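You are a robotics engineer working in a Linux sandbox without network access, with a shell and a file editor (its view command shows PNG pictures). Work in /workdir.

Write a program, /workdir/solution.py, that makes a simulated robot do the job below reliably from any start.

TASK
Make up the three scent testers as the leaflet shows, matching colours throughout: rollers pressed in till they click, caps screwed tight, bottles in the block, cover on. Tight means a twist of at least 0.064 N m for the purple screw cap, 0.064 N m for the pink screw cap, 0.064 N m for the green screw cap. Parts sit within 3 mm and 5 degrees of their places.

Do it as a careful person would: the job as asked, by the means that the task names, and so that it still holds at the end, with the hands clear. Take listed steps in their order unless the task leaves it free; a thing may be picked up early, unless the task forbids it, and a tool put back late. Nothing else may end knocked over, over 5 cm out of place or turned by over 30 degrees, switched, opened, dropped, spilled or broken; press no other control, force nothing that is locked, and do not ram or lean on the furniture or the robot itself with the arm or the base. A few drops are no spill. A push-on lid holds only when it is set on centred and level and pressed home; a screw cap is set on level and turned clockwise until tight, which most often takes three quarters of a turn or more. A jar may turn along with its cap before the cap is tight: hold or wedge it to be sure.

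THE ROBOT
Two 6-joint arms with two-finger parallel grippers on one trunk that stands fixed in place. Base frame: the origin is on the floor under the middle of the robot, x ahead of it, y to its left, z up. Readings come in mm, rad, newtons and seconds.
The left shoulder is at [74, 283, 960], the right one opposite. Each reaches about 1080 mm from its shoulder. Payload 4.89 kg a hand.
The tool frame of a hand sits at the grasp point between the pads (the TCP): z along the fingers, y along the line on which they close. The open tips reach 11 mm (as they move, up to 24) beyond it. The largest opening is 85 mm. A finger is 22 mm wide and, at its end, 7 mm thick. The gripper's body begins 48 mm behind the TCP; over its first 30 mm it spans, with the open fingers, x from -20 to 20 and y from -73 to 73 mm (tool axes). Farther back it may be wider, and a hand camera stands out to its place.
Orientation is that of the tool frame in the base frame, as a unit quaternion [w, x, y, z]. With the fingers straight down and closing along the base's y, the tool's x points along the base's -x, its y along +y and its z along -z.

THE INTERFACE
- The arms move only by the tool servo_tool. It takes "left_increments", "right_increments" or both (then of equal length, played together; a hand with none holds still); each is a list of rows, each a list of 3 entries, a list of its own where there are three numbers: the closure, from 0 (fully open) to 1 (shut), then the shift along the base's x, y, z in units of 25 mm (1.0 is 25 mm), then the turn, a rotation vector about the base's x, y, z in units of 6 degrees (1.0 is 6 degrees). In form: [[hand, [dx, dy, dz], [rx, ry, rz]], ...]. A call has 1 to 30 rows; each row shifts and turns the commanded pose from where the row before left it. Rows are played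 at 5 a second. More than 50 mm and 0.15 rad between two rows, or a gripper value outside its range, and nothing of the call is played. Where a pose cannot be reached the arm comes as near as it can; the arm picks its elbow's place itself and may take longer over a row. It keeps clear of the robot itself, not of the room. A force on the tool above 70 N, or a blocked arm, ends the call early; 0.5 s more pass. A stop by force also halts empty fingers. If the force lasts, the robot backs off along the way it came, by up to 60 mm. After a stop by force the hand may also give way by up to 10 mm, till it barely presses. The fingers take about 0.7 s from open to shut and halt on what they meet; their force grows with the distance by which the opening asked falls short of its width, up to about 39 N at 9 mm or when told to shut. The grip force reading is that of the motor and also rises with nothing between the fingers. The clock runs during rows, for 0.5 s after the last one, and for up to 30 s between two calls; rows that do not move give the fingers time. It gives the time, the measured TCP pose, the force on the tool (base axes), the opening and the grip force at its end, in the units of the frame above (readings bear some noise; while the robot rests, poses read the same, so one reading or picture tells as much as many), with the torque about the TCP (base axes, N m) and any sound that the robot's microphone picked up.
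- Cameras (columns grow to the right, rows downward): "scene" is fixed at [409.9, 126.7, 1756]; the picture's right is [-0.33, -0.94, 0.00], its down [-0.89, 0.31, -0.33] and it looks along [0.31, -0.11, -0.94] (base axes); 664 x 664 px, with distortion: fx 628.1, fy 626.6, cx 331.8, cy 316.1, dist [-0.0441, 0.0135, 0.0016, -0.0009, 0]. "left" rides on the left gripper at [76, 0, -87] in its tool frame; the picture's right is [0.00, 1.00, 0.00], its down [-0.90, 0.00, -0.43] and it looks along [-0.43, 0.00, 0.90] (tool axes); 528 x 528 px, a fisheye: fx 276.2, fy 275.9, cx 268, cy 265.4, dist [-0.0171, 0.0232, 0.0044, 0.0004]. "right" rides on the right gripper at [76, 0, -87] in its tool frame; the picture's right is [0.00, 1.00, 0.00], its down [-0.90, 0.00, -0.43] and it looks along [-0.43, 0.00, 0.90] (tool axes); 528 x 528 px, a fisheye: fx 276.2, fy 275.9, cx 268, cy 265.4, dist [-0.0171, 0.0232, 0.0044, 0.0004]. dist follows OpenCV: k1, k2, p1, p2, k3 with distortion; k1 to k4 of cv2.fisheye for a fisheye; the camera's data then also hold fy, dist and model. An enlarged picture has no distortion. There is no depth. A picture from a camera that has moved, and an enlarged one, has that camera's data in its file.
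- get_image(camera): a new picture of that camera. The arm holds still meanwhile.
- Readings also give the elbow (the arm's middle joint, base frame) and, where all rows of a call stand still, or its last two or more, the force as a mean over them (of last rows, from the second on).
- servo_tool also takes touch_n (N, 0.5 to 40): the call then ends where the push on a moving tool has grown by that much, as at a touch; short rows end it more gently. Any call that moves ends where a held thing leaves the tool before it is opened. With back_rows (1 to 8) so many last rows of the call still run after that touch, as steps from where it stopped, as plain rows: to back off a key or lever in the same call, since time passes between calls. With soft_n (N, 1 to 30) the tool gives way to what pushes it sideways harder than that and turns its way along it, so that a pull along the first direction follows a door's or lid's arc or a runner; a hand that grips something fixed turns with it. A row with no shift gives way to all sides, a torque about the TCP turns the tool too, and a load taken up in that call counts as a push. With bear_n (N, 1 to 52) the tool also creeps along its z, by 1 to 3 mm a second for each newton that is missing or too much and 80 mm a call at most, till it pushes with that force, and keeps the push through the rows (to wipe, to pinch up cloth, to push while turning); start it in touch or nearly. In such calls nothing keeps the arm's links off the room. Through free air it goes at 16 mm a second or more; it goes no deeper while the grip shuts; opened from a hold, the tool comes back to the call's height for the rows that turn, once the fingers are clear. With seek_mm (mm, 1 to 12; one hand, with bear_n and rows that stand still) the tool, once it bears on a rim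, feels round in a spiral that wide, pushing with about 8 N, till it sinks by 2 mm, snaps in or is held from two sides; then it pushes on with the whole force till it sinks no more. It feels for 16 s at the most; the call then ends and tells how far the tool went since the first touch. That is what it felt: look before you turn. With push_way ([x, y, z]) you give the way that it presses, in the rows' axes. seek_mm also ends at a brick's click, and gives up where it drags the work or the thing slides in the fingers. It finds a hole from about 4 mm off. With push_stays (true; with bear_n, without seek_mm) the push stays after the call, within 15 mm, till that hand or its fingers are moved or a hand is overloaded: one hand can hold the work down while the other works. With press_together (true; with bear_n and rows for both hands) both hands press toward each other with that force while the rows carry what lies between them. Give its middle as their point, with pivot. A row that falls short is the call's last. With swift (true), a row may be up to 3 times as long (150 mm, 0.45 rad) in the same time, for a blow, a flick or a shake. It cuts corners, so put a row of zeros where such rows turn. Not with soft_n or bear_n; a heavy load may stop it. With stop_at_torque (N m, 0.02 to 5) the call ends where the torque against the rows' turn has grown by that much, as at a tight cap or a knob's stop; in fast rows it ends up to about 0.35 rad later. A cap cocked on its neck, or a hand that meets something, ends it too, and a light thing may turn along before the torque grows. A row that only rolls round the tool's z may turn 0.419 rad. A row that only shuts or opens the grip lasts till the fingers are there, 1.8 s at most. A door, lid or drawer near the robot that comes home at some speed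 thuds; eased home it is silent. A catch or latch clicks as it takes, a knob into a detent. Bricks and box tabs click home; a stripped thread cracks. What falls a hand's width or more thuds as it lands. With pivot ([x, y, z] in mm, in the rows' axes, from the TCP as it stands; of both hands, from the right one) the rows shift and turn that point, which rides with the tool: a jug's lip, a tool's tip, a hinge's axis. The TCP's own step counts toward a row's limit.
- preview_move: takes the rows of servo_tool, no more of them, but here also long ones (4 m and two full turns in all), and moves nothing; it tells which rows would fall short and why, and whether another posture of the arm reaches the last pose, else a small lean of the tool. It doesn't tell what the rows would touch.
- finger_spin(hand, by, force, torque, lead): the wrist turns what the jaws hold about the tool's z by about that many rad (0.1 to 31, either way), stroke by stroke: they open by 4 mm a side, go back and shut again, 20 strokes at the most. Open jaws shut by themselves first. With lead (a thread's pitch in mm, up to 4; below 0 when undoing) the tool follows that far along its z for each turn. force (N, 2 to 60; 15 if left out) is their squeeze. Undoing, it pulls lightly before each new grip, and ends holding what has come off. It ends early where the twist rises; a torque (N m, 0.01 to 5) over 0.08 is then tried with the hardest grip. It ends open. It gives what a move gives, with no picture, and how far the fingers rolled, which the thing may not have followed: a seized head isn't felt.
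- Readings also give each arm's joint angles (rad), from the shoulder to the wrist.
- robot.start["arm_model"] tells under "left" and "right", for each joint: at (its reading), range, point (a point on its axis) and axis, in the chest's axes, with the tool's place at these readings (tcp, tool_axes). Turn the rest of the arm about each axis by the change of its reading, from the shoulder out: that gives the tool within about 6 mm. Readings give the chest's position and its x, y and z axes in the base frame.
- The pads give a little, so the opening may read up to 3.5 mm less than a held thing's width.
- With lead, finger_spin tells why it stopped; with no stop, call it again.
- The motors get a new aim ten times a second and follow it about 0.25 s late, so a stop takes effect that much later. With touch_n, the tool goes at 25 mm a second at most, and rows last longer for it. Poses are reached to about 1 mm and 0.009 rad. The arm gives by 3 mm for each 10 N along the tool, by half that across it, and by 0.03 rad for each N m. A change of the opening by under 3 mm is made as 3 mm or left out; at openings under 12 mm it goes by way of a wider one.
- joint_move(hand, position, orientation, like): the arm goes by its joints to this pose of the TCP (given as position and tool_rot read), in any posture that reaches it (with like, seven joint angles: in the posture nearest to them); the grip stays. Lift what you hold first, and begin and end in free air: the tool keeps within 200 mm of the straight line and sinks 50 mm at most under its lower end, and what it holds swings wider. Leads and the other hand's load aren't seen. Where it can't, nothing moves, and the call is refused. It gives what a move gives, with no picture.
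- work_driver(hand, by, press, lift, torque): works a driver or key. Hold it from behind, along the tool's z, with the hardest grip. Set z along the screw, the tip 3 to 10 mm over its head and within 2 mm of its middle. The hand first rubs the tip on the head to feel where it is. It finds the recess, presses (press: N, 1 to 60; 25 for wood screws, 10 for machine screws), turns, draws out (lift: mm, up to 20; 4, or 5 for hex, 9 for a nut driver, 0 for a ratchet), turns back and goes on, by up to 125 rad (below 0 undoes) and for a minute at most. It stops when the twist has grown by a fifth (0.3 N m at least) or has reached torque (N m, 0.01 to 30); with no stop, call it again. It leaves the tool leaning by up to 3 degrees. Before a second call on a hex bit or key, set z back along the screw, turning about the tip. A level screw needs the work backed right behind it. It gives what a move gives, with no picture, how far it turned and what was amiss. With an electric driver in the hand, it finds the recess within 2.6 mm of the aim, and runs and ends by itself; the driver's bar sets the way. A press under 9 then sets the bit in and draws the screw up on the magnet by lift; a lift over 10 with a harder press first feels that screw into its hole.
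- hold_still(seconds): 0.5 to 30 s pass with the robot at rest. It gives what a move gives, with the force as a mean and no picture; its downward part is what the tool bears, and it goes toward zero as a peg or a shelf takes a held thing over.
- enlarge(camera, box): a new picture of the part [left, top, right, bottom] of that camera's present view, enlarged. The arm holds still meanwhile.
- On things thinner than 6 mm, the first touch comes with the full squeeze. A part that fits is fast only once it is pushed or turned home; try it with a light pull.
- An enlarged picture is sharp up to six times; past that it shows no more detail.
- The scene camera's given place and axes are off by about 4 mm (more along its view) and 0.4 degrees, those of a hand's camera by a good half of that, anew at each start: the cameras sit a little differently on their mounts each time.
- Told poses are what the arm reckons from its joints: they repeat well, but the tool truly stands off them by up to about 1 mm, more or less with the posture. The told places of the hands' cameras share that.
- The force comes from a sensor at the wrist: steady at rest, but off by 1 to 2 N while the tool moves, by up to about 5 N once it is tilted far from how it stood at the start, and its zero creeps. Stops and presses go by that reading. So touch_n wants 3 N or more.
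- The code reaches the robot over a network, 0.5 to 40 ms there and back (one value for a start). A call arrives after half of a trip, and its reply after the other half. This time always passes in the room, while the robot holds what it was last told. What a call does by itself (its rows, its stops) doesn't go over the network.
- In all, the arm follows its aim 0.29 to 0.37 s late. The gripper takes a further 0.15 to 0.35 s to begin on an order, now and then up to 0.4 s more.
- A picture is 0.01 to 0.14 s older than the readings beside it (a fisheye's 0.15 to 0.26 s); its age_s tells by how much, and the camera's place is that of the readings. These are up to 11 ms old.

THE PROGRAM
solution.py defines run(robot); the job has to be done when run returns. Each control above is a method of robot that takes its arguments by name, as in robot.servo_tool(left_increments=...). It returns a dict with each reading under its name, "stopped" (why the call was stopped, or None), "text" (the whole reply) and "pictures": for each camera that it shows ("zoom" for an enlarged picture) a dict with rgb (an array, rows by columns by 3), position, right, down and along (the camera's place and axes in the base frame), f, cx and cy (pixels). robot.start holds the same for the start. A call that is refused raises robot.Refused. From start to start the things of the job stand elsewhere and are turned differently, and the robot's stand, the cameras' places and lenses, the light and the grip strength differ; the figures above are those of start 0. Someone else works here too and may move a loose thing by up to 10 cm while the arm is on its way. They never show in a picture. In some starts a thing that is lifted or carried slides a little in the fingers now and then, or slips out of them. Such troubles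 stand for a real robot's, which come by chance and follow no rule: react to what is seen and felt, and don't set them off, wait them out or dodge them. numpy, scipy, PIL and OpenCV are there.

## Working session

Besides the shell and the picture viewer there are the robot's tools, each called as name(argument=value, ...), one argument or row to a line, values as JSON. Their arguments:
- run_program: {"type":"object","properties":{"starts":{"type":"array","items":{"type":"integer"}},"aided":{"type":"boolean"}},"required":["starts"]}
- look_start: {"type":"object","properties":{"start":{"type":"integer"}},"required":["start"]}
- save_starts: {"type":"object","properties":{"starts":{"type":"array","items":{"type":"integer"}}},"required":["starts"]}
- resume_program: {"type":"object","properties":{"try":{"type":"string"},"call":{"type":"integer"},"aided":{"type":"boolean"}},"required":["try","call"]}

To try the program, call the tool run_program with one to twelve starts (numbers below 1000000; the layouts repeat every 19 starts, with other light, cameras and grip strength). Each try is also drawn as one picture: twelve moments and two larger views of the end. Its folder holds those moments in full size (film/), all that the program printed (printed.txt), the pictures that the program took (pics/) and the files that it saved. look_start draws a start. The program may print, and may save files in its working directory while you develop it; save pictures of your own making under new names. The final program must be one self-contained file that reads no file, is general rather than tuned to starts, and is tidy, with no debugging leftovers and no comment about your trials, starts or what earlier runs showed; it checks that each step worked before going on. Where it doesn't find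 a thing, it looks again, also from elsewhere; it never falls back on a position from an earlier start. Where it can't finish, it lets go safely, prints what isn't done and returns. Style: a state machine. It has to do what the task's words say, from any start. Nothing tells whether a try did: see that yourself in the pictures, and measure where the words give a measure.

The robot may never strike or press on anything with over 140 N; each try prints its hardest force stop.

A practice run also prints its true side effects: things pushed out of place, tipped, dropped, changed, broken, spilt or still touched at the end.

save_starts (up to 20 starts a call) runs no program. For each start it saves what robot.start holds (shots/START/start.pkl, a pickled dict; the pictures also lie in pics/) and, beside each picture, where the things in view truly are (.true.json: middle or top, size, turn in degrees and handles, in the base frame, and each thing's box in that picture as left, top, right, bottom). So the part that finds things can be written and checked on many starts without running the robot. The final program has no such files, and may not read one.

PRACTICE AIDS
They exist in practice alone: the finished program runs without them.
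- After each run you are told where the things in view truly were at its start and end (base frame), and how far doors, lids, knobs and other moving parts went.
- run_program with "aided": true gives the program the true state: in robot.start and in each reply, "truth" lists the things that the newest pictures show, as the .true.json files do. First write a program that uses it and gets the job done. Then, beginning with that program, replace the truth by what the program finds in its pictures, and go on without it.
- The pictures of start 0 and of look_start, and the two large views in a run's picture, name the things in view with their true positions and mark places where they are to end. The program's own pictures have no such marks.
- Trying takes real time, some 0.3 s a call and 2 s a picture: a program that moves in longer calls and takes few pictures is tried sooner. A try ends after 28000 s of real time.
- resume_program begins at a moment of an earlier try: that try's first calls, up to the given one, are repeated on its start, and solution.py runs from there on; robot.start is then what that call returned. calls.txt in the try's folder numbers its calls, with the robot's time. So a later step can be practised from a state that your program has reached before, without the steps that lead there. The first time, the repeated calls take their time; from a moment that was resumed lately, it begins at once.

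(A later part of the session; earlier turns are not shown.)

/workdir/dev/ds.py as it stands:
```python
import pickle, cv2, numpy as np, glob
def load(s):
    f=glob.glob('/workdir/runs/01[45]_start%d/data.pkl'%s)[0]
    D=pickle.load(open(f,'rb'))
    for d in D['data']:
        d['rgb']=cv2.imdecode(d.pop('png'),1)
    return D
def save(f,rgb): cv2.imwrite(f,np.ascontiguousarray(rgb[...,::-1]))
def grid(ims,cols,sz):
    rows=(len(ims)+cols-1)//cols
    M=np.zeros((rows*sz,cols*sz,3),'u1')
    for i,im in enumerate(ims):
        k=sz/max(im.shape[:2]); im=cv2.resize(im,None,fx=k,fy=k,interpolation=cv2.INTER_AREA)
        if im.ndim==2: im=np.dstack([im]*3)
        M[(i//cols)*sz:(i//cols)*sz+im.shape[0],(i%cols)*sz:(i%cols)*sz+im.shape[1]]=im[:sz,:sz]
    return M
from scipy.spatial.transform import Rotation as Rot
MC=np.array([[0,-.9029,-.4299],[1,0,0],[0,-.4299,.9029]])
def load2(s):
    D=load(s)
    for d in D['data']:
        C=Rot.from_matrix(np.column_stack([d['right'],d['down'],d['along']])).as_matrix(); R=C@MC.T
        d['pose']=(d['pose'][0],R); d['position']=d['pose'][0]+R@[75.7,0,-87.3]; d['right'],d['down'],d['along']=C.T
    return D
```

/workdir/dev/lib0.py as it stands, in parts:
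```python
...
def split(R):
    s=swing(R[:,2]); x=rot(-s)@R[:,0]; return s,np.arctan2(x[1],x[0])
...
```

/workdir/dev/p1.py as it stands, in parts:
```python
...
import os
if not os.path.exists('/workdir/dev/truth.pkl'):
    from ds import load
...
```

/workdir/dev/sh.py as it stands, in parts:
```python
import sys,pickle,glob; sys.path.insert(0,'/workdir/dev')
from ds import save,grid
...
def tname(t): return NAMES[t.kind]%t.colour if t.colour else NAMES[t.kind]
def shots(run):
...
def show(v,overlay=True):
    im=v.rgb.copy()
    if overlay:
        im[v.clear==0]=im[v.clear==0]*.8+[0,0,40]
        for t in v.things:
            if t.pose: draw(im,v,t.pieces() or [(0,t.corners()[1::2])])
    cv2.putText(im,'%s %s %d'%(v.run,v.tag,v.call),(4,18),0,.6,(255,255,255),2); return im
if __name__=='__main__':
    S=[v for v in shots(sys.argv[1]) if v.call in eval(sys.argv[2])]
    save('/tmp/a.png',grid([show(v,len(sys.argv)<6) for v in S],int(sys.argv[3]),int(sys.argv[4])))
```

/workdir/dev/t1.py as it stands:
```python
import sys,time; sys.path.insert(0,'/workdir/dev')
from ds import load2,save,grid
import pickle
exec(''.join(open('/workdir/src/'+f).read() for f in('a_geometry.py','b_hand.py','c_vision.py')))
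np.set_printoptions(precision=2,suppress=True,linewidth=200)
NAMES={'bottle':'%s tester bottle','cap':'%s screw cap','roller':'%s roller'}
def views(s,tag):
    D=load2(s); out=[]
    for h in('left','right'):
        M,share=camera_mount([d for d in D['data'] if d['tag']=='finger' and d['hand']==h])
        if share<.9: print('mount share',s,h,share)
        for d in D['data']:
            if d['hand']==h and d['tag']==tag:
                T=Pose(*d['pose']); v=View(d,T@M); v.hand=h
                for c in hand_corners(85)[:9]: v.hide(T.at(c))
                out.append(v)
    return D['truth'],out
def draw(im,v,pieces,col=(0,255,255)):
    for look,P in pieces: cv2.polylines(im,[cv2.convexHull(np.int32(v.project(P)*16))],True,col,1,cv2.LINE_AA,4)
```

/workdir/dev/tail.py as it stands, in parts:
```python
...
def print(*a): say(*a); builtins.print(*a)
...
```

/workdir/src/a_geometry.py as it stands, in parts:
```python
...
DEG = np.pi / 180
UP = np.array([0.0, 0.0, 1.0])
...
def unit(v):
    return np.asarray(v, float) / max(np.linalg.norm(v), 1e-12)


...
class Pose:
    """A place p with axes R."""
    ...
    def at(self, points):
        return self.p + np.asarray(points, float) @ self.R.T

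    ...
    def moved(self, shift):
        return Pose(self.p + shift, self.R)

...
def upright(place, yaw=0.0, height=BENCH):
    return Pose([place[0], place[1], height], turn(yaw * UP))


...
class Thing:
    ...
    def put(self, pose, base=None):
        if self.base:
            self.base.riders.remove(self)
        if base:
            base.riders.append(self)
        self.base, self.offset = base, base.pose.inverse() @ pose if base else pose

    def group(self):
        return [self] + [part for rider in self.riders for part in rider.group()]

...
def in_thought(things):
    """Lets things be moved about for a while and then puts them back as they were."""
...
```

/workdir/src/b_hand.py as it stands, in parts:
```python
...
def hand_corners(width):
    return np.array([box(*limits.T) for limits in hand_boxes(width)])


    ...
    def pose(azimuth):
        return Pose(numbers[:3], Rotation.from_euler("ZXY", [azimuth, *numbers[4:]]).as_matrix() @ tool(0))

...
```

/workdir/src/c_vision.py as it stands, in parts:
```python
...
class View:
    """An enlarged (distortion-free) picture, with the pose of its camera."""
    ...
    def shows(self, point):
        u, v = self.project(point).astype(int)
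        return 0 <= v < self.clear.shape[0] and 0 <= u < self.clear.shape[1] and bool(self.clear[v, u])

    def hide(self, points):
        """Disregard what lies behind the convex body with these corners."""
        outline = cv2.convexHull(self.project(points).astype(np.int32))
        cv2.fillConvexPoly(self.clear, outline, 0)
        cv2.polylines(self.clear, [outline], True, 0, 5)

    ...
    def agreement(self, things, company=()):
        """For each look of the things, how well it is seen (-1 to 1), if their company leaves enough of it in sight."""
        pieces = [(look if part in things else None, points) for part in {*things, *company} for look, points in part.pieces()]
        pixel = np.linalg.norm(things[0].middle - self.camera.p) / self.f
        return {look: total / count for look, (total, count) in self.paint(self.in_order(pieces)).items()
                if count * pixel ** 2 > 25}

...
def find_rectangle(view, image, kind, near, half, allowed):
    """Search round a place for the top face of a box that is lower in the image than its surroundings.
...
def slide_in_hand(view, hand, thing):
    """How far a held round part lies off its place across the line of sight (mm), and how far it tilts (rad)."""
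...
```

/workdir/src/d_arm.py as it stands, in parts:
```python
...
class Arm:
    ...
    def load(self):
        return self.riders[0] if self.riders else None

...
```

run_program(
  starts=[2,7,8,9,10,11,12,13],
  aided=true,
)

```text
start 2: the program crashed; ended at 7 s after 5 calls; force stops 0; side effects: none; picture: runs/021_start2/film.png
truly, at the start (base frame, mm): tester block middle [705.0, -81.0, 765.0], turned -74.0 degrees; purple tester bottle middle [855.0, -53.0, 779.0], turned 41.0 degrees; pink tester bottle middle [844.0, -167.0, 779.0], turned 92.0 degrees; green tester bottle middle [767.0, 156.0, 779.0], turned 41.0 degrees; clear cover middle [835.0, 223.0, 789.0], turned -94.0 degrees; purple roller middle [697.0, -345.0, 757.0], turned -171.0 degrees; purple screw cap middle [738.0, -277.0, 761.0], turned -156.0 degrees; pink roller middle [805.0, -5.0, 757.0], turned -6.0 degrees; pink screw cap middle [743.0, -392.0, 761.0], turned 111.0 degrees; green roller middle [799.0, -187.0, 757.0], turned -9.0 degrees; green screw cap middle [855.0, -404.0, 761.0], turned -95.0 degrees; roller rack middle [850.0, -290.0, 756.0], turned -90.0 degrees
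truly, at the end (base frame, mm): tester block middle [705.0, -81.0, 765.0], turned -74.0 degrees; purple tester bottle middle [855.0, -53.0, 779.0], turned 41.0 degrees; pink tester bottle middle [844.0, -167.0, 779.0], turned 92.0 degrees; green tester bottle middle [767.0, 156.0, 779.0], turned 41.0 degrees; clear cover middle [835.0, 223.0, 789.0], turned -94.0 degrees; purple roller middle [697.0, -345.0, 757.0], turned -171.0 degrees; purple screw cap middle [738.0, -277.0, 761.0], turned -156.0 degrees; pink roller middle [805.0, -5.0, 757.0], turned -6.0 degrees; pink screw cap middle [743.0, -392.0, 761.0], turned 111.0 degrees; green roller middle [799.0, -187.0, 757.0], turned -9.0 degrees; green screw cap middle [855.0, -404.0, 761.0], turned -95.0 degrees
Traceback (most recent call last):
  File "solution.py", line 1596, in run
    L=upright(T['leaflet']['centre'],(T['leaflet']['yaw']+90)*DEG); w.set_limits(T['roller rack']['centre'][0]-230,L.moved(-89*L.R[:,0]))
              ~^^^^^^^^^^^
KeyError: 'leaflet'

start 7: the program crashed; ended at 7 s after 5 calls; force stops 0; side effects: none; picture: runs/021_start7/film.png
truly, at the start (base frame, mm): tester block middle [795.0, -8.0, 765.0], turned -86.0 degrees; purple tester bottle middle [676.0, 299.0, 779.0], turned -71.0 degrees; pink tester bottle middle [712.0, 189.0, 779.0], turned -120.0 degrees; green tester bottle middle [667.0, -80.0, 779.0], turned 56.0 degrees; clear cover middle [768.0, 360.0, 789.0], turned 91.0 degrees; purple roller middle [687.0, -189.0, 757.0], turned -160.0 degrees; purple screw cap middle [680.0, -132.0, 761.0], turned 29.0 degrees; pink roller middle [799.0, 131.0, 757.0], turned 141.0 degrees; pink screw cap middle [677.0, -246.0, 761.0], turned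 6.0 degrees; green roller middle [733.0, -201.0, 757.0], turned -77.0 degrees; green screw cap middle [720.0, 112.0, 761.0], turned -17.0 degrees; roller rack middle [800.0, -190.0, 756.0], turned -90.0 degrees; paper straw middle [1010.0, 428.0, 756.0], turned 176.0 degrees; record card middle [998.0, 264.0, 751.0], turned -88.0 degrees; instruction card middle [1034.0, 413.0, 752.0], turned -90.0 degrees; scent menu middle [1040.0, 420.0, 751.0], turned -91.0 degrees
truly, at the end (base frame, mm): tester block middle [795.0, -8.0, 765.0], turned -86.0 degrees; purple tester bottle middle [676.0, 299.0, 779.0], turned -71.0 degrees; pink tester bottle middle [712.0, 189.0, 779.0], turned -120.0 degrees; green tester bottle middle [667.0, -80.0, 779.0], turned 56.0 degrees; clear cover middle [768.0, 360.0, 789.0], turned 91.0 degrees; purple roller middle [687.0, -189.0, 757.0], turned -160.0 degrees; purple screw cap middle [680.0, -132.0, 761.0], turned 29.0 degrees; pink roller middle [799.0, 131.0, 757.0], turned 141.0 degrees; pink screw cap middle [677.0, -246.0, 761.0], turned 6.0 degrees; green roller middle [733.0, -201.0, 757.0], turned -77.0 degrees; green screw cap middle [720.0, 112.0, 761.0], turned -17.0 degrees
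Traceback (most recent call last):
  File "solution.py", line 1596, in run
    L=upright(T['leaflet']['centre'],(T['leaflet']['yaw']+90)*DEG); w.set_limits(T['roller rack']['centre'][0]-230,L.moved(-89*L.R[:,0]))
              ~^^^^^^^^^^^
KeyError: 'leaflet'

start 8: the program crashed; ended at 8 s after 5 calls; force stops 0; side effects: none; picture: runs/021_start8/film.png
truly, at the start (base frame, mm): tester block middle [842.0, 140.0, 765.0], turned 20.0 degrees; purple tester bottle middle [832.0, -12.0, 779.0], turned -161.0 degrees; pink tester bottle middle [784.0, 283.0, 779.0], turned 134.0 degrees; green tester bottle middle [719.0, 175.0, 779.0], turned 69.0 degrees; clear cover middle [832.0, 469.0, 789.0], turned 13.0 degrees; purple roller middle [740.0, -165.0, 757.0], turned 38.0 degrees; purple screw cap middle [733.0, 43.0, 761.0], turned 66.0 degrees; pink roller middle [851.0, 301.0, 757.0], turned -150.0 degrees; pink screw cap middle [831.0, -129.0, 761.0], turned 35.0 degrees; green roller middle [821.0, -74.0, 757.0], turned 103.0 degrees; green screw cap middle [789.0, 231.0, 761.0], turned 72.0 degrees
truly, at the end (base frame, mm): tester block middle [842.0, 140.0, 765.0], turned 20.0 degrees; purple tester bottle middle [832.0, -12.0, 779.0], turned -161.0 degrees; pink tester bottle middle [784.0, 283.0, 779.0], turned 134.0 degrees; green tester bottle middle [719.0, 175.0, 779.0], turned 69.0 degrees; clear cover middle [832.0, 469.0, 789.0], turned 13.0 degrees; purple roller middle [740.0, -165.0, 757.0], turned 38.0 degrees; purple screw cap middle [733.0, 43.0, 761.0], turned 66.0 degrees; pink roller middle [851.0, 301.0, 757.0], turned -150.0 degrees; pink screw cap middle [831.0, -129.0, 761.0], turned 35.0 degrees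; green roller middle [821.0, -74.0, 757.0], turned 103.0 degrees; green screw cap middle [789.0, 231.0, 761.0], turned 72.0 degrees
Traceback (most recent call last):
  File "solution.py", line 1596, in run
    L=upright(T['leaflet']['centre'],(T['leaflet']['yaw']+90)*DEG); w.set_limits(T['roller rack']['centre'][0]-230,L.moved(-89*L.R[:,0]))
              ~^^^^^^^^^^^
KeyError: 'leaflet'

start 9: the program crashed; ended at 7 s after 5 calls; force stops 0; side effects: none; picture: runs/021_start9/film.png
truly, at the start (base frame, mm): tester block middle [825.0, 130.0, 765.0], turned 99.0 degrees; purple tester bottle middle [748.0, -22.0, 779.0], turned -177.0 degrees; pink tester bottle middle [794.0, -2.0, 779.0], turned 65.0 degrees; green tester bottle middle [858.0, -51.0, 779.0], turned -45.0 degrees; clear cover middle [771.0, 272.0, 789.0], turned 20.0 degrees; purple roller middle [747.0, -89.0, 757.0], turned -44.0 degrees; purple screw cap middle [727.0, -299.0, 761.0], turned -111.0 degrees; pink roller middle [705.0, -404.0, 757.0], turned -47.0 degrees; pink screw cap middle [799.0, -68.0, 761.0], turned 27.0 degrees; green roller middle [679.0, -231.0, 757.0], turned -95.0 degrees; green screw cap middle [712.0, 51.0, 761.0], turned 47.0 degrees; roller rack middle [850.0, -240.0, 756.0], turned -90.0 degrees
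truly, at the end (base frame, mm): tester block middle [825.0, 130.0, 765.0], turned 99.0 degrees; purple tester bottle middle [748.0, -22.0, 779.0], turned -177.0 degrees; pink tester bottle middle [794.0, -2.0, 779.0], turned 65.0 degrees; green tester bottle middle [858.0, -51.0, 779.0], turned -45.0 degrees; clear cover middle [771.0, 272.0, 789.0], turned 20.0 degrees; purple roller middle [747.0, -89.0, 757.0], turned -44.0 degrees; purple screw cap middle [727.0, -299.0, 761.0], turned -111.0 degrees; pink roller middle [705.0, -404.0, 757.0], turned -47.0 degrees; pink screw cap middle [799.0, -68.0, 761.0], turned 27.0 degrees; green roller middle [679.0, -231.0, 757.0], turned -95.0 degrees; green screw cap middle [712.0, 51.0, 761.0], turned 47.0 degrees
Traceback (most recent call last):
  File "solution.py", line 1596, in run
    L=upright(T['leaflet']['centre'],(T['leaflet']['yaw']+90)*DEG); w.set_limits(T['roller rack']['centre'][0]-230,L.moved(-89*L.R[:,0]))
              ~^^^^^^^^^^^
KeyError: 'leaflet'

start 10: the program crashed; ended at 7 s after 5 calls; force stops 0; side effects: none; picture: runs/021_start10/film.png
truly, at the start (base frame, mm): tester block middle [883.0, 47.0, 765.0], turned 80.0 degrees; purple tester bottle middle [809.0, 101.0, 779.0], turned -2.0 degrees; pink tester bottle middle [807.0, 197.0, 779.0], turned 10.0 degrees; green tester bottle middle [876.0, 158.0, 779.0], turned -62.0 degrees; clear cover middle [896.0, 309.0, 789.0], turned 26.0 degrees; purple roller middle [947.0, -87.0, 757.0], turned 156.0 degrees; purple screw cap middle [960.0, -289.0, 761.0], turned -72.0 degrees; pink roller middle [820.0, -131.0, 757.0], turned -174.0 degrees; pink screw cap middle [804.0, -193.0, 761.0], turned 141.0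 degrees; green roller middle [896.0, -255.0, 757.0], turned 173.0 degrees; green screw cap middle [956.0, 14.0, 761.0], turned -36.0 degrees
truly, at the end (base frame, mm): tester block middle [883.0, 47.0, 765.0], turned 80.0 degrees; purple tester bottle middle [809.0, 101.0, 779.0], turned -2.0 degrees; pink tester bottle middle [807.0, 197.0, 779.0], turned 10.0 degrees; green tester bottle middle [876.0, 158.0, 779.0], turned -62.0 degrees; clear cover middle [896.0, 309.0, 789.0], turned 26.0 degrees; purple roller middle [947.0, -87.0, 757.0], turned 156.0 degrees; purple screw cap middle [960.0, -289.0, 761.0], turned -72.0 degrees; pink roller middle [820.0, -131.0, 757.0], turned -174.0 degrees; pink screw cap middle [804.0, -193.0, 761.0], turned 141.0 degrees; green roller middle [896.0, -255.0, 757.0], turned 173.0 degrees; green screw cap middle [956.0, 14.0, 761.0], turned -36.0 degrees
Traceback (most recent call last):
  File "solution.py", line 1596, in run
    L=upright(T['leaflet']['centre'],(T['leaflet']['yaw']+90)*DEG); w.set_limits(T['roller rack']['centre'][0]-230,L.moved(-89*L.R[:,0]))
              ~^^^^^^^^^^^
KeyError: 'leaflet'

start 11: the program crashed; ended at 7 s after 5 calls; force stops 0; side effects: none; picture: runs/021_start11/film.png
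truly, at the start (base frame, mm): tester block middle [841.0, 126.0, 765.0], turned -65.0 degrees; purple tester bottle middle [748.0, 209.0, 779.0], turned -175.0 degrees; pink tester bottle middle [734.0, 322.0, 779.0], turned -141.0 degrees; green tester bottle middle [871.0, 520.0, 779.0], turned -45.0 degrees; clear cover middle [824.0, 307.0, 789.0], turned -89.0 degrees; purple roller middle [877.0, 14.0, 757.0], turned 71.0 degrees; purple screw cap middle [836.0, -105.0, 761.0], turned -27.0 degrees; pink roller middle [749.0, -226.0, 757.0], turned 178.0 degrees; pink screw cap middle [756.0, -143.0, 761.0], turned -18.0 degrees; green roller middle [797.0, -15.0, 757.0], turned -150.0 degrees; green screw cap middle [714.0, 28.0, 761.0], turned 118.0 degrees; roller rack middle [900.0, -90.0, 756.0], turned -90.0 degrees
truly, at the end (base frame, mm): tester block middle [841.0, 126.0, 765.0], turned -65.0 degrees; purple tester bottle middle [748.0, 209.0, 779.0], turned -175.0 degrees; pink tester bottle middle [734.0, 322.0, 779.0], turned -141.0 degrees; green tester bottle middle [871.0, 520.0, 779.0], turned -45.0 degrees; clear cover middle [824.0, 307.0, 789.0], turned -89.0 degrees; purple roller middle [877.0, 14.0, 757.0], turned 71.0 degrees; purple screw cap middle [836.0, -105.0, 761.0], turned -27.0 degrees; pink roller middle [749.0, -226.0, 757.0], turned 178.0 degrees; pink screw cap middle [756.0, -143.0, 761.0], turned -18.0 degrees; green roller middle [797.0, -15.0, 757.0], turned -150.0 degrees; green screw cap middle [714.0, 28.0, 761.0], turned 118.0 degrees
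Traceback (most recent call last):
  File "solution.py", line 1596, in run
    L=upright(T['leaflet']['centre'],(T['leaflet']['yaw']+90)*DEG); w.set_limits(T['roller rack']['centre'][0]-230,L.moved(-89*L.R[:,0]))
              ~^^^^^^^^^^^
KeyError: 'leaflet'

start 12: the program ran to its end; ended at 145 s after 76 calls; force stops 0; side effects: none; picture: runs/021_start12/film.png
truly, at the start (base frame, mm): tester block middle [753.0, -33.0, 765.0], turned 176.0 degrees; purple tester bottle middle [671.0, 51.0, 779.0], turned 15.0 degrees; pink tester bottle middle [794.0, 127.0, 779.0], turned -86.0 degrees; green tester bottle middle [683.0, 173.0, 779.0], turned -164.0 degrees; clear cover middle [726.0, 258.0, 789.0], turned -22.0 degrees; purple roller middle [794.0, -314.0, 757.0], turned -10.0 degrees; purple screw cap middle [669.0, -237.0, 761.0], turned -177.0 degrees; pink roller middle [835.0, -226.0, 757.0], turned -122.0 degrees; pink screw cap middle [649.0, -128.0, 761.0], turned -104.0 degrees; green roller middle [647.0, -12.0, 757.0], turned -118.0 degrees; green screw cap middle [740.0, 67.0, 761.0], turned -91.0 degrees; roller rack middle [800.0, -190.0, 756.0], turned -90.0 degrees; metal sheet middle [1029.0, -338.0, 751.0], turned -93.0 degrees; leaflet middle [956.0, 26.0, 870.0], turned -89.0 degrees
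truly, at the end (base frame, mm): tester block middle [753.0, -33.0, 765.0], turned 176.0 degrees; purple tester bottle middle [672.0, 50.0, 779.0], turned 14.0 degrees; pink tester bottle middle [794.0, 127.0, 779.0], turned -86.0 degrees; green tester bottle middle [683.0, 173.0, 779.0], turned -164.0 degrees; clear cover middle [726.0, 258.0, 789.0], turned -22.0 degrees; purple roller middle [794.0, -314.0, 757.0], turned -10.0 degrees; purple screw cap middle [669.0, -237.0, 761.0], turned -177.0 degrees; pink roller middle [835.0, -226.0, 757.0], turned -122.0 degrees; pink screw cap middle [651.0, -128.0, 762.0], turned -14.0 degrees; green roller middle [649.0, -13.0, 757.0], turned -44.0 degrees; green screw cap middle [740.0, 67.0, 761.0], turned -91.0 degrees; leaflet middle [956.0, 26.0, 870.0], turned -89.0 degrees; roller rack middle [800.0, -190.0, 756.0], turned -90.0 degrees; record card middle [998.0, 264.0, 751.0], turned -88.0 degrees; paper straw middle [1095.0, 166.0, 754.0], turned -92.0 degrees

start 13: the program crashed; ended at 7 s after 5 calls; force stops 0; side effects: none; picture: runs/021_start13/film.png
truly, at the start (base frame, mm): tester block middle [805.0, 137.0, 765.0], turned -80.0 degrees; purple tester bottle middle [696.0, 129.0, 779.0], turned -33.0 degrees; pink tester bottle middle [737.0, 248.0, 779.0], turned 55.0 degrees; green tester bottle middle [670.0, 260.0, 779.0], turned 5.0 degrees; clear cover middle [801.0, 363.0, 789.0], turned -51.0 degrees; purple roller middle [723.0, 62.0, 757.0], turned -174.0 degrees; purple screw cap middle [736.0, 13.0, 761.0], turned -6.0 degrees; pink roller middle [738.0, 113.0, 757.0], turned -100.0 degrees; pink screw cap middle [873.0, -205.0, 761.0], turned 121.0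 degrees; green roller middle [780.0, -164.0, 757.0], turned 5.0 degrees; green screw cap middle [746.0, -269.0, 761.0], turned -67.0 degrees
truly, at the end (base frame, mm): tester block middle [805.0, 137.0, 765.0], turned -80.0 degrees; purple tester bottle middle [696.0, 129.0, 779.0], turned -33.0 degrees; pink tester bottle middle [737.0, 248.0, 779.0], turned 55.0 degrees; green tester bottle middle [670.0, 260.0, 779.0], turned 5.0 degrees; clear cover middle [801.0, 363.0, 789.0], turned -51.0 degrees; purple roller middle [723.0, 62.0, 757.0], turned -174.0 degrees; purple screw cap middle [736.0, 13.0, 761.0], turned -6.0 degrees; pink roller middle [738.0, 113.0, 757.0], turned -100.0 degrees; pink screw cap middle [873.0, -205.0, 761.0], turned 121.0 degrees; green roller middle [780.0, -164.0, 757.0], turned 5.0 degrees; green screw cap middle [746.0, -269.0, 761.0], turned -67.0 degrees
Traceback (most recent call last):
  File "solution.py", line 1596, in run
    L=upright(T['leaflet']['centre'],(T['leaflet']['yaw']+90)*DEG); w.set_limits(T['roller rack']['centre'][0]-230,L.moved(-89*L.R[:,0]))
              ~^^^^^^^^^^^
KeyError: 'leaflet'
```

```bash
cd /workdir && cat > dev/h1.py <<'E'
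import sys; sys.path.insert(0,'/workdir/dev')
from sh import *
R={}; out=[]
for run in sys.argv[1:]:
  for v in shots(run):
    if v.tag not in('held','lifted') or not v.things[0].colour or tname(v.things[0]) not in v.truth: continue
    t=v.things[0]; e=v.truth[tname(t)]['centre']-t.middle
    v.clear[:]=1
    for c in hand_corners(round(v.width))[:9]: v.hide(v.hand.at(c))
    centre=t.pose.at(UP*(t.grip.low+6 if len(v.things)==1 else 70)); c=np.cross(v.hand.R[:,1],unit(centre-v.camera.p))
    res=[]
    for s in (0,3):
        with in_thought([t]):
            t.put(t.pose.moved(-s*c)); d,tilt=slide_in_hand(v,v.hand,t); res.append(d-s-e@c)
    sh=v.agreement(t.group()).get(t.colour,-9)
    R.setdefault((t.kind+'+'*(len(v.things)>1),v.tag),[]).append('%.1f/%.1f(%s%.1f)'%(*res,t.colour[:2],sh))
    if v.tag=='held': out.append(show(v))
for k,x in sorted(R.items()): print(k,' '.join(x))
save('/tmp/a.png',grid(out[1::2][:18],6,300))
E
OMP_NUM_THREADS=1 python3 dev/h1.py 019_start{2,5,6} 018_start0
```

```text
('bottle', 'held') 0.2/0.2(pu0.6) 0.5/0.6(pi0.6) 0.1/0.2(gr0.6) 0.3/0.4(pi0.5) 1.3/1.1(gr0.6) 0.1/0.1(pu0.4) 0.6/0.7(pu0.5) -0.3/-0.3(pi0.7) -0.1/-0.1(gr0.7) 0.5/0.4(gr0.5) 0.4/0.4(pu0.5) 0.3/0.3(pi0.8)
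('bottle', 'lifted') -0.3/-0.3(pu0.6) 0.1/0.1(pi0.7) 0.7/0.6(gr0.6) 0.3/0.5(pi0.6) 1.1/1.1(gr0.5) 0.2/0.2(pu0.3) 0.1/0.2(pu0.5) 0.1/0.1(pi0.7) -0.1/0.1(gr0.6)
('bottle+', 'held') -0.3/-0.3(pi0.9) -0.6/-0.6(pu0.4) 0.1/0.1(gr0.4) 1.1/1.1(pi0.8) 0.8/0.8(gr0.6) -0.0/-0.0(pi0.7) -0.2/-0.2(pi1.0) -1.2/-1.2(pu0.7) -0.0/-0.0(gr0.6)
('bottle+', 'lifted') 0.7/0.6(pi0.4) 0.7/0.7(pu-0.0) -0.1/-0.1(gr0.2) 0.3/0.3(pi0.8) -0.0/-0.0(gr0.8) -0.4/-0.4(pi0.5)
('cap', 'held') 0.1/-0.0(pi0.6) 8.5/9.1(pu0.2) 6.8/6.9(gr0.4) 6.6/6.8(pi0.4) 6.2/6.3(pi0.4) 6.1/6.1(pi0.4) 1.0/1.3(gr0.7) 1.0/1.0(pi0.9) -1.0/-1.0(pu0.7) -0.1/-0.1(pu1.0) 0.4/0.3(pi0.9) 0.4/0.3(pu0.8) 7.3/7.0(gr0.1)
('cap', 'lifted') -0.4/-0.3(pi1.0) 0.0/-0.1(pu1.0) 0.1/0.1(gr0.9) 0.2/0.2(pi0.9) 0.3/0.3(pi0.9) 0.6/0.6(pi0.9) -4.0/-3.8(gr0.2) 0.2/0.2(pi0.9) -0.7/-0.7(pu0.6) -0.8/-0.8(pu0.6) 0.2/0.2(pu0.9) 0.9/0.9(pu0.7)
('roller', 'held') -0.5/-0.6(pi1.0) 0.4/0.4(pi0.9) -0.2/-0.2(pi0.9) 4.1/4.1(pu-0.2) 2.9/2.9(gr0.1) 3.8/3.8(pu0.2) 0.6/0.6(pi0.8) 0.9/0.9(gr0.6) 0.7/0.7(pi0.9) 0.3/0.3(gr0.2) 4.4/4.2(gr-0.2) 1.6/1.4(pu0.5) 1.9/1.9(pu0.4) 1.5/1.3(pu0.4) 1.4/1.5(pi0.9) -0.3/-0.2(pu0.8) 4.5/4.5(gr-0.3)
('roller', 'lifted') -0.3/-0.2(pi0.9) -0.7/-0.7(pi0.8) 0.5/0.3(pi0.9) -0.5/-0.5(pu0.6) -0.3/-0.3(gr0.9) -2.1/-1.0(pu0.1) 0.1/0.2(pi0.7) -0.1/0.1(gr0.4) 0.4/0.4(pi0.9) -0.8/-0.8(gr0.9) -0.0/-0.0(gr-0.1) -0.6/-0.6(pu0.3) -0.3/-0.3(pu0.7) 0.0/0.0(pu0.7)
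```

View /tmp/a.png

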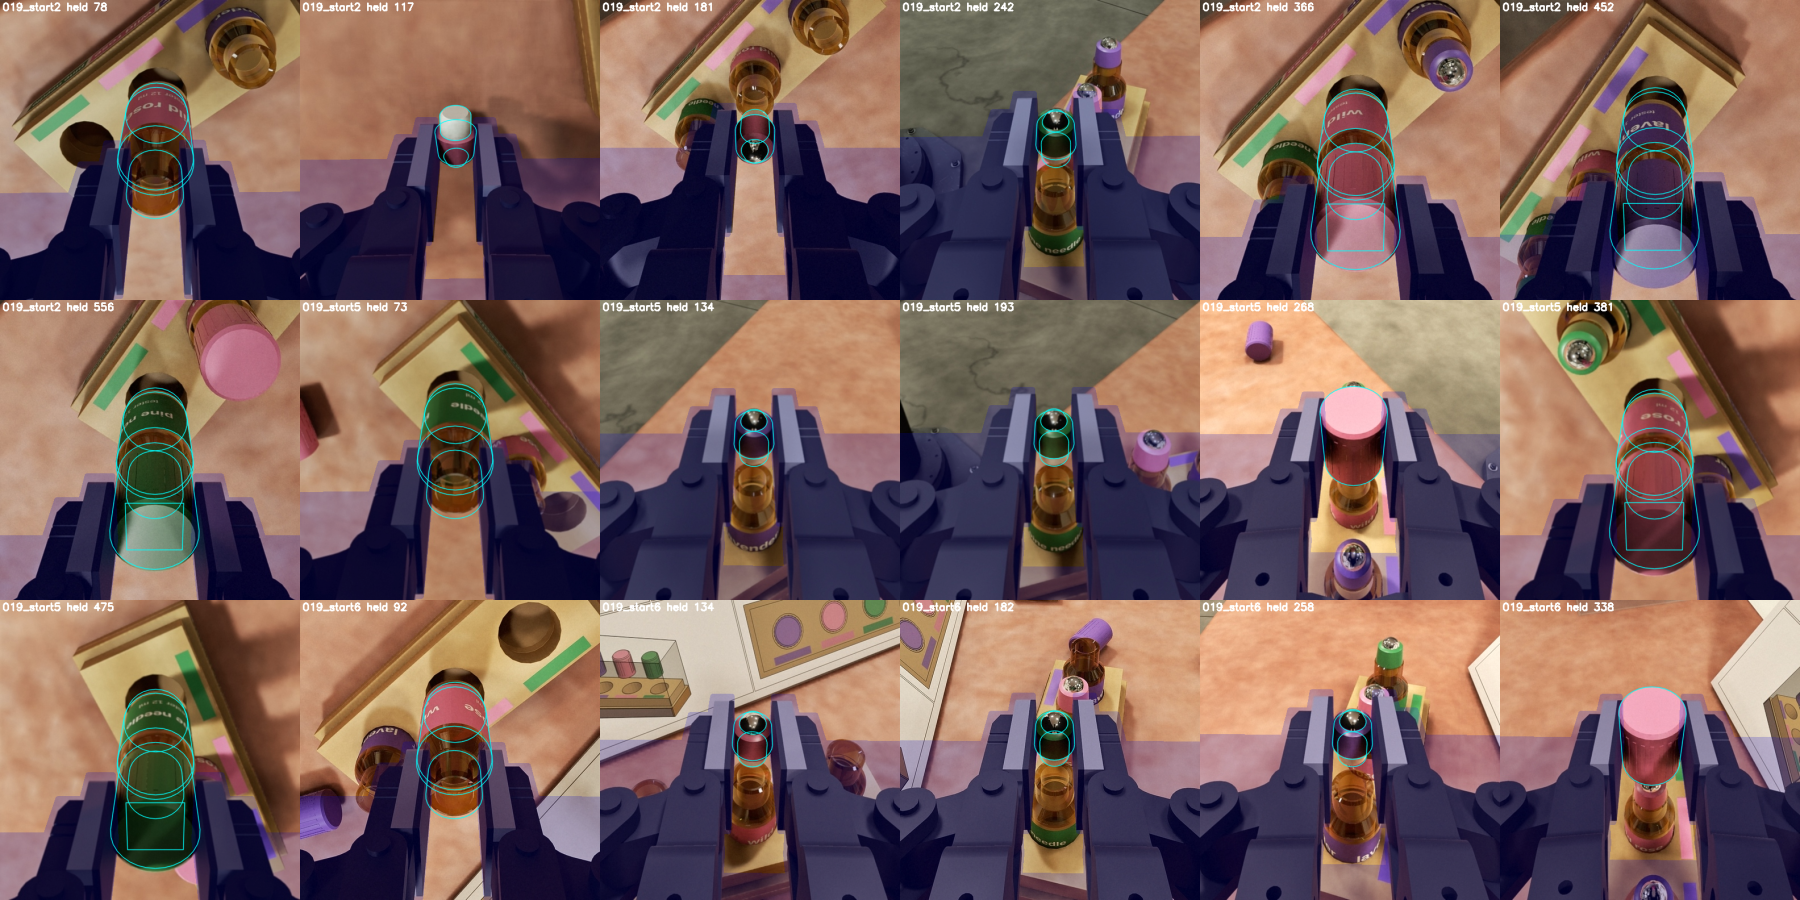

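```bash
cd /workdir && ls runs/019_start4/pics | sed -n 1,6p; ls runs/019_start4/pics | wc -l; cat runs/019_start4/pics/$(ls runs/019_start4/pics | grep json | grep -v true | sed -n 12p) | head -c 700; cat dev/t7.py; cat dev/ds.py
```

```text
000_left.json
000_left.png
000_right.json
000_right.png
000_scene.json
000_scene.png
256
{"position": [749.6, 130.9, 1107.8], "right": [-0.0002, 1.0, 0.0013], "down": [0.9031, -0.0004, 0.4295], "along": [0.4295, 0.0012, -0.9031], "f": 305.4, "cx": 263.8, "cy": 445.7, "age_s": 0.222}exec(open('/workdir/dev/t1.py').read())
# bundle adjustment of mount from fingers + block views
FO=edge_points(((9.5, 44, 9.85), (9.5, 47.8, 9.85), (0, 0, 1), 8),((-6, 42.66, 11), (6, 42.66, 11), (0, -1, 0), 14),((-11, 42.71, 4), (-11, 42.71, -22), (0, -1, 0), 24),((11, 49.27, 6.5), (11, 49.27, 3), (0, 1, 0), 6))
out=[]
for s in eval(sys.argv[1]):
    D=load2(s); t=D['truth']['tester block']
    for h in('left','right'):
        F=[d for d in D['data'] if d['tag']=='finger' and d['hand']==h]; M,share=camera_mount(F); rows=[]
        for d in D['data']:
            if d['hand']==h and d['tag']=='block':
                T=Pose(*d['pose']); v=View(d,T@M)
                for c in hand_corners(85)[:9]: v.hide(T.at(c))
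                b=Thing('block'); b.put(upright(t['centre'],t['yaw']*DEG))
                if trace_block(v,b): rows.append((T,b.pose.at(UP*30),bearing(b.pose.R[:,0]),v.camera))
        P=np.array([r[1] for r in rows]); y=np.array([r[2] for r in rows]); dist=[np.linalg.norm(r[3].p-r[1]) for r in rows]
        def res(x):
            N=M.varied(x); Q=np.array([(r[0]@N).at(r[3].local(r[1])) for r in rows]); e=Q-Q.mean(0)
            fing=box((0,),(-43,43),(5,)); return np.concatenate([(e/[.15,.15,.5]).ravel(),((N.at(M.local(fing))-fing)/[.1,.1,.3]).ravel(),x/[2,2,2,.005,.005,.005]])
        x=least_squares(res,np.zeros(6),x_scale=[1,1,1,.005,.005,.005]).x; r=res(x)[:3*len(rows)].reshape(-1,3)*[.15,.15,.5]
        print(s,h[0],'sd',P.std(0),'->',r.std(0),'z %.1f'%(P[:,2].mean()-780),'corr',x[:3],x[3:]/DEG,'yaw sd %.2f'%(y.std()/DEG),int(min(dist)),int(max(dist)))
import pickle, cv2, numpy as np, glob
def load(s):
    f=glob.glob('/workdir/runs/01[45]_start%d/data.pkl'%s)[0]
    D=pickle.load(open(f,'rb'))
    for d in D['data']:
        d['rgb']=cv2.imdecode(d.pop('png'),1)
    return D
def save(f,rgb): cv2.imwrite(f,np.ascontiguousarray(rgb[...,::-1]))
def grid(ims,cols,sz):
    rows=(len(ims)+cols-1)//cols
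    M=np.zeros((rows*sz,cols*sz,3),'u1')
    for i,im in enumerate(ims):
        k=sz/max(im.shape[:2]); im=cv2.resize(im,None,fx=k,fy=k,interpolation=cv2.INTER_AREA)
        if im.ndim==2: im=np.dstack([im]*3)
        M[(i//cols)*sz:(i//cols)*sz+im.shape[0],(i%cols)*sz:(i%cols)*sz+im.shape[1]]=im[:sz,:sz]
    return M
from scipy.spatial.transform import Rotation as Rot
MC=np.array([[0,-.9029,-.4299],[1,0,0],[0,-.4299,.9029]])
def load2(s):
    D=load(s)
    for d in D['data']:
        C=Rot.from_matrix(np.column_stack([d['right'],d['down'],d['along']])).as_matrix(); R=C@MC.T
        d['pose']=(d['pose'][0],R); d['position']=d['pose'][0]+R@[75.7,0,-87.3]; d['right'],d['down'],d['along']=C.T
    return D
```

```bash
cd /workdir && cat > dev/w1.py <<'E'
import sys,json; sys.path.insert(0,'/workdir/dev')
from sh import *
def pics(run,lo=0,hi=9999):
    out=[]
    for f in sorted(glob.glob('/workdir/runs/%s/pics/*zoom*.json'%run)):
        n=int(f.split('/')[-1].split('_')[0])
        if 'true' in f or not lo<=n<=hi: continue
        J=json.load(open(f)); J['rgb']=cv2.imread(f.replace('.json','.png'))[...,::-1].copy()
        v=View(J,Pose(J['position'],np.column_stack([J['right'],J['down'],J['along']]))); v.n=n; v.file=f; out.append(v)
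    return out
if __name__=='__main__':
    out=[]
    for run,c in (('019_start4',None),('019_start6',None)):
        T=[v.truth['clear cover'] for v in shots(run) if 'clear cover' in v.truth] or [pickle.load(open('/workdir/dev/truth.pkl','rb'))[int(run[-1])]['clear cover']]
        true=upright(T[0]['centre'],T[0]['yaw']*DEG); seen=set()
        for v in pics(run):
            if v.f<320 and v.camera.p[2]>1090 and v.shows(true.p) and (key:=tuple((v.camera.p[:2]/8).astype(int))) not in seen:
                seen.add(key); pose,con=find_rectangle(v,v.warmth,'cover',true.p,100,lambda p:1)
                print(run,v.n,v.camera.p,true.p,'%.2f'%con,pose.p-true.p)
                if con<.8: out+= [v.rgb,np.uint8(np.clip((v.warmth+2.5)*100,0,255))]
    save('/tmp/a.png',grid(out[:8],4,450))
E
ls runs/019_start4/pics | sed -n 20,23p; OMP_NUM_THREADS=1 python3 dev/w1.py
```

```text
022_zoom.png
023_zoom.json
023_zoom.png
026_zoom.json
019_start4 6 [ 750.5  390.  1106.3] [926. 290. 750.] 0.93 [-4.  -0.2  0. ]
019_start4 8 [ 749.4  130.1 1107.8] [926. 290. 750.] 0.91 [-4. -4.  0.]
019_start4 49 [ 705.8   80.9 1107.2] [926. 290. 750.] 0.70 [70.4 41.5  0. ]
019_start4 54 [ 705.8  299.4 1107.5] [926. 290. 750.] 0.70 [-6.  -0.3  0. ]
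019_start4 64 [ 749.1   31.1 1107.1] [926. 290. 750.] 0.96 [78. 30.  0.]
019_start4 67 [ 748.6  250.9 1107.2] [926. 290. 750.] 0.99 [-4.  -0.2  0. ]
019_start4 170 [ 719.5  130.1 1107. ] [926. 290. 750.] 0.78 [ 39.8 -32.8   0. ]
019_start4 178 [ 720.2  389.7 1107.6] [926. 290. 750.] 0.75 [-6.  -0.3  0. ]
019_start4 190 [ 675.5   80.6 1107.7] [926. 290. 750.] 0.74 [ 38.9 -38.8   0. ]
019_start4 193 [ 676.4  300.3 1107.9] [926. 290. 750.] 0.65 [31.7 -5.7  0. ]
019_start4 196 [ 675.7  -80.2 1107.2] [926. 290. 750.] 0.70 [40.4 65.   0. ]
019_start4 202 [ 718.9   30.3 1108. ] [926. 290. 750.] 0.70 [39.6 70.2  0. ]
019_start4 204 [ 719.6  250.7 1107.3] [926. 290. 750.] 0.73 [96. 90.  0.]
019_start4 206 [ 719.6  480.8 1107.2] [926. 290. 750.] 0.75 [-4.  0.  0.]
019_start4 210 [ 718.5  -29.3 1108.1] [926. 290. 750.] 0.71 [43.8 72.   0. ]
019_start4 251 [ 734.6  130.9 1107.6] [926. 290. 750.] 0.73 [ 38.5 -36.8   0. ]
019_start4 259 [ 735.   390.3 1107.3] [926. 290. 750.] 0.86 [-6.  -0.3  0. ]
019_start4 273 [ 720.5  130.7 1107.8] [926. 290. 750.] 0.70 [79.1 19.9  0. ]
019_start6 6 [ 748.2  389.9 1106.8] [906. 339. 750.] 0.85 [-2.  -0.2  0. ]
019_start6 9 [ 748.5  129.4 1107.5] [906. 339. 750.] 0.85 [-3.9 -2.2  0. ]
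019_start6 461 [ 732.8  129.9 1106.4] [906. 339. 750.] 0.86 [71.6  7.5  0. ]
019_start6 465 [ 734.7  390.3 1108. ] [906. 339. 750.] 0.95 [76. 82.  0.]
019_start6 474 [ 685.8   79.9 1106.9] [906. 339. 750.] 0.76 [29.8  4.3  0. ]
019_start6 476 [ 686.6  299.7 1107.6] [906. 339. 750.] 0.68 [-2.  -0.1  0. ]
019_start6 485 [ 732.9   31.2 1107.2] [906. 339. 750.] 0.71 [-8. 26.  0.]
019_start6 487 [ 734.2  249.7 1107.7] [906. 339. 750.] 1.00 [70.5 75.8  0. ]
019_start6 489 [ 734.   480.2 1107.9] [906. 339. 750.] 0.81 [77.6  8.2  0. ]
019_start6 499 [ 626.8  190.4 1106.5] [906. 339. 750.] 0.75 [-4.6  3.3  0. ]
019_start6 502 [ 626.6  450.7 1107.3] [906. 339. 750.] 0.60 [30.1 19.   0. ]
019_start6 510 [ 718.4  130.3 1107.6] [906. 339. 750.] 0.90 [63.9 95.2  0. ]
019_start6 514 [ 719.   390.9 1107.7] [906. 339. 750.] 0.88 [72. 26.  0.]
```

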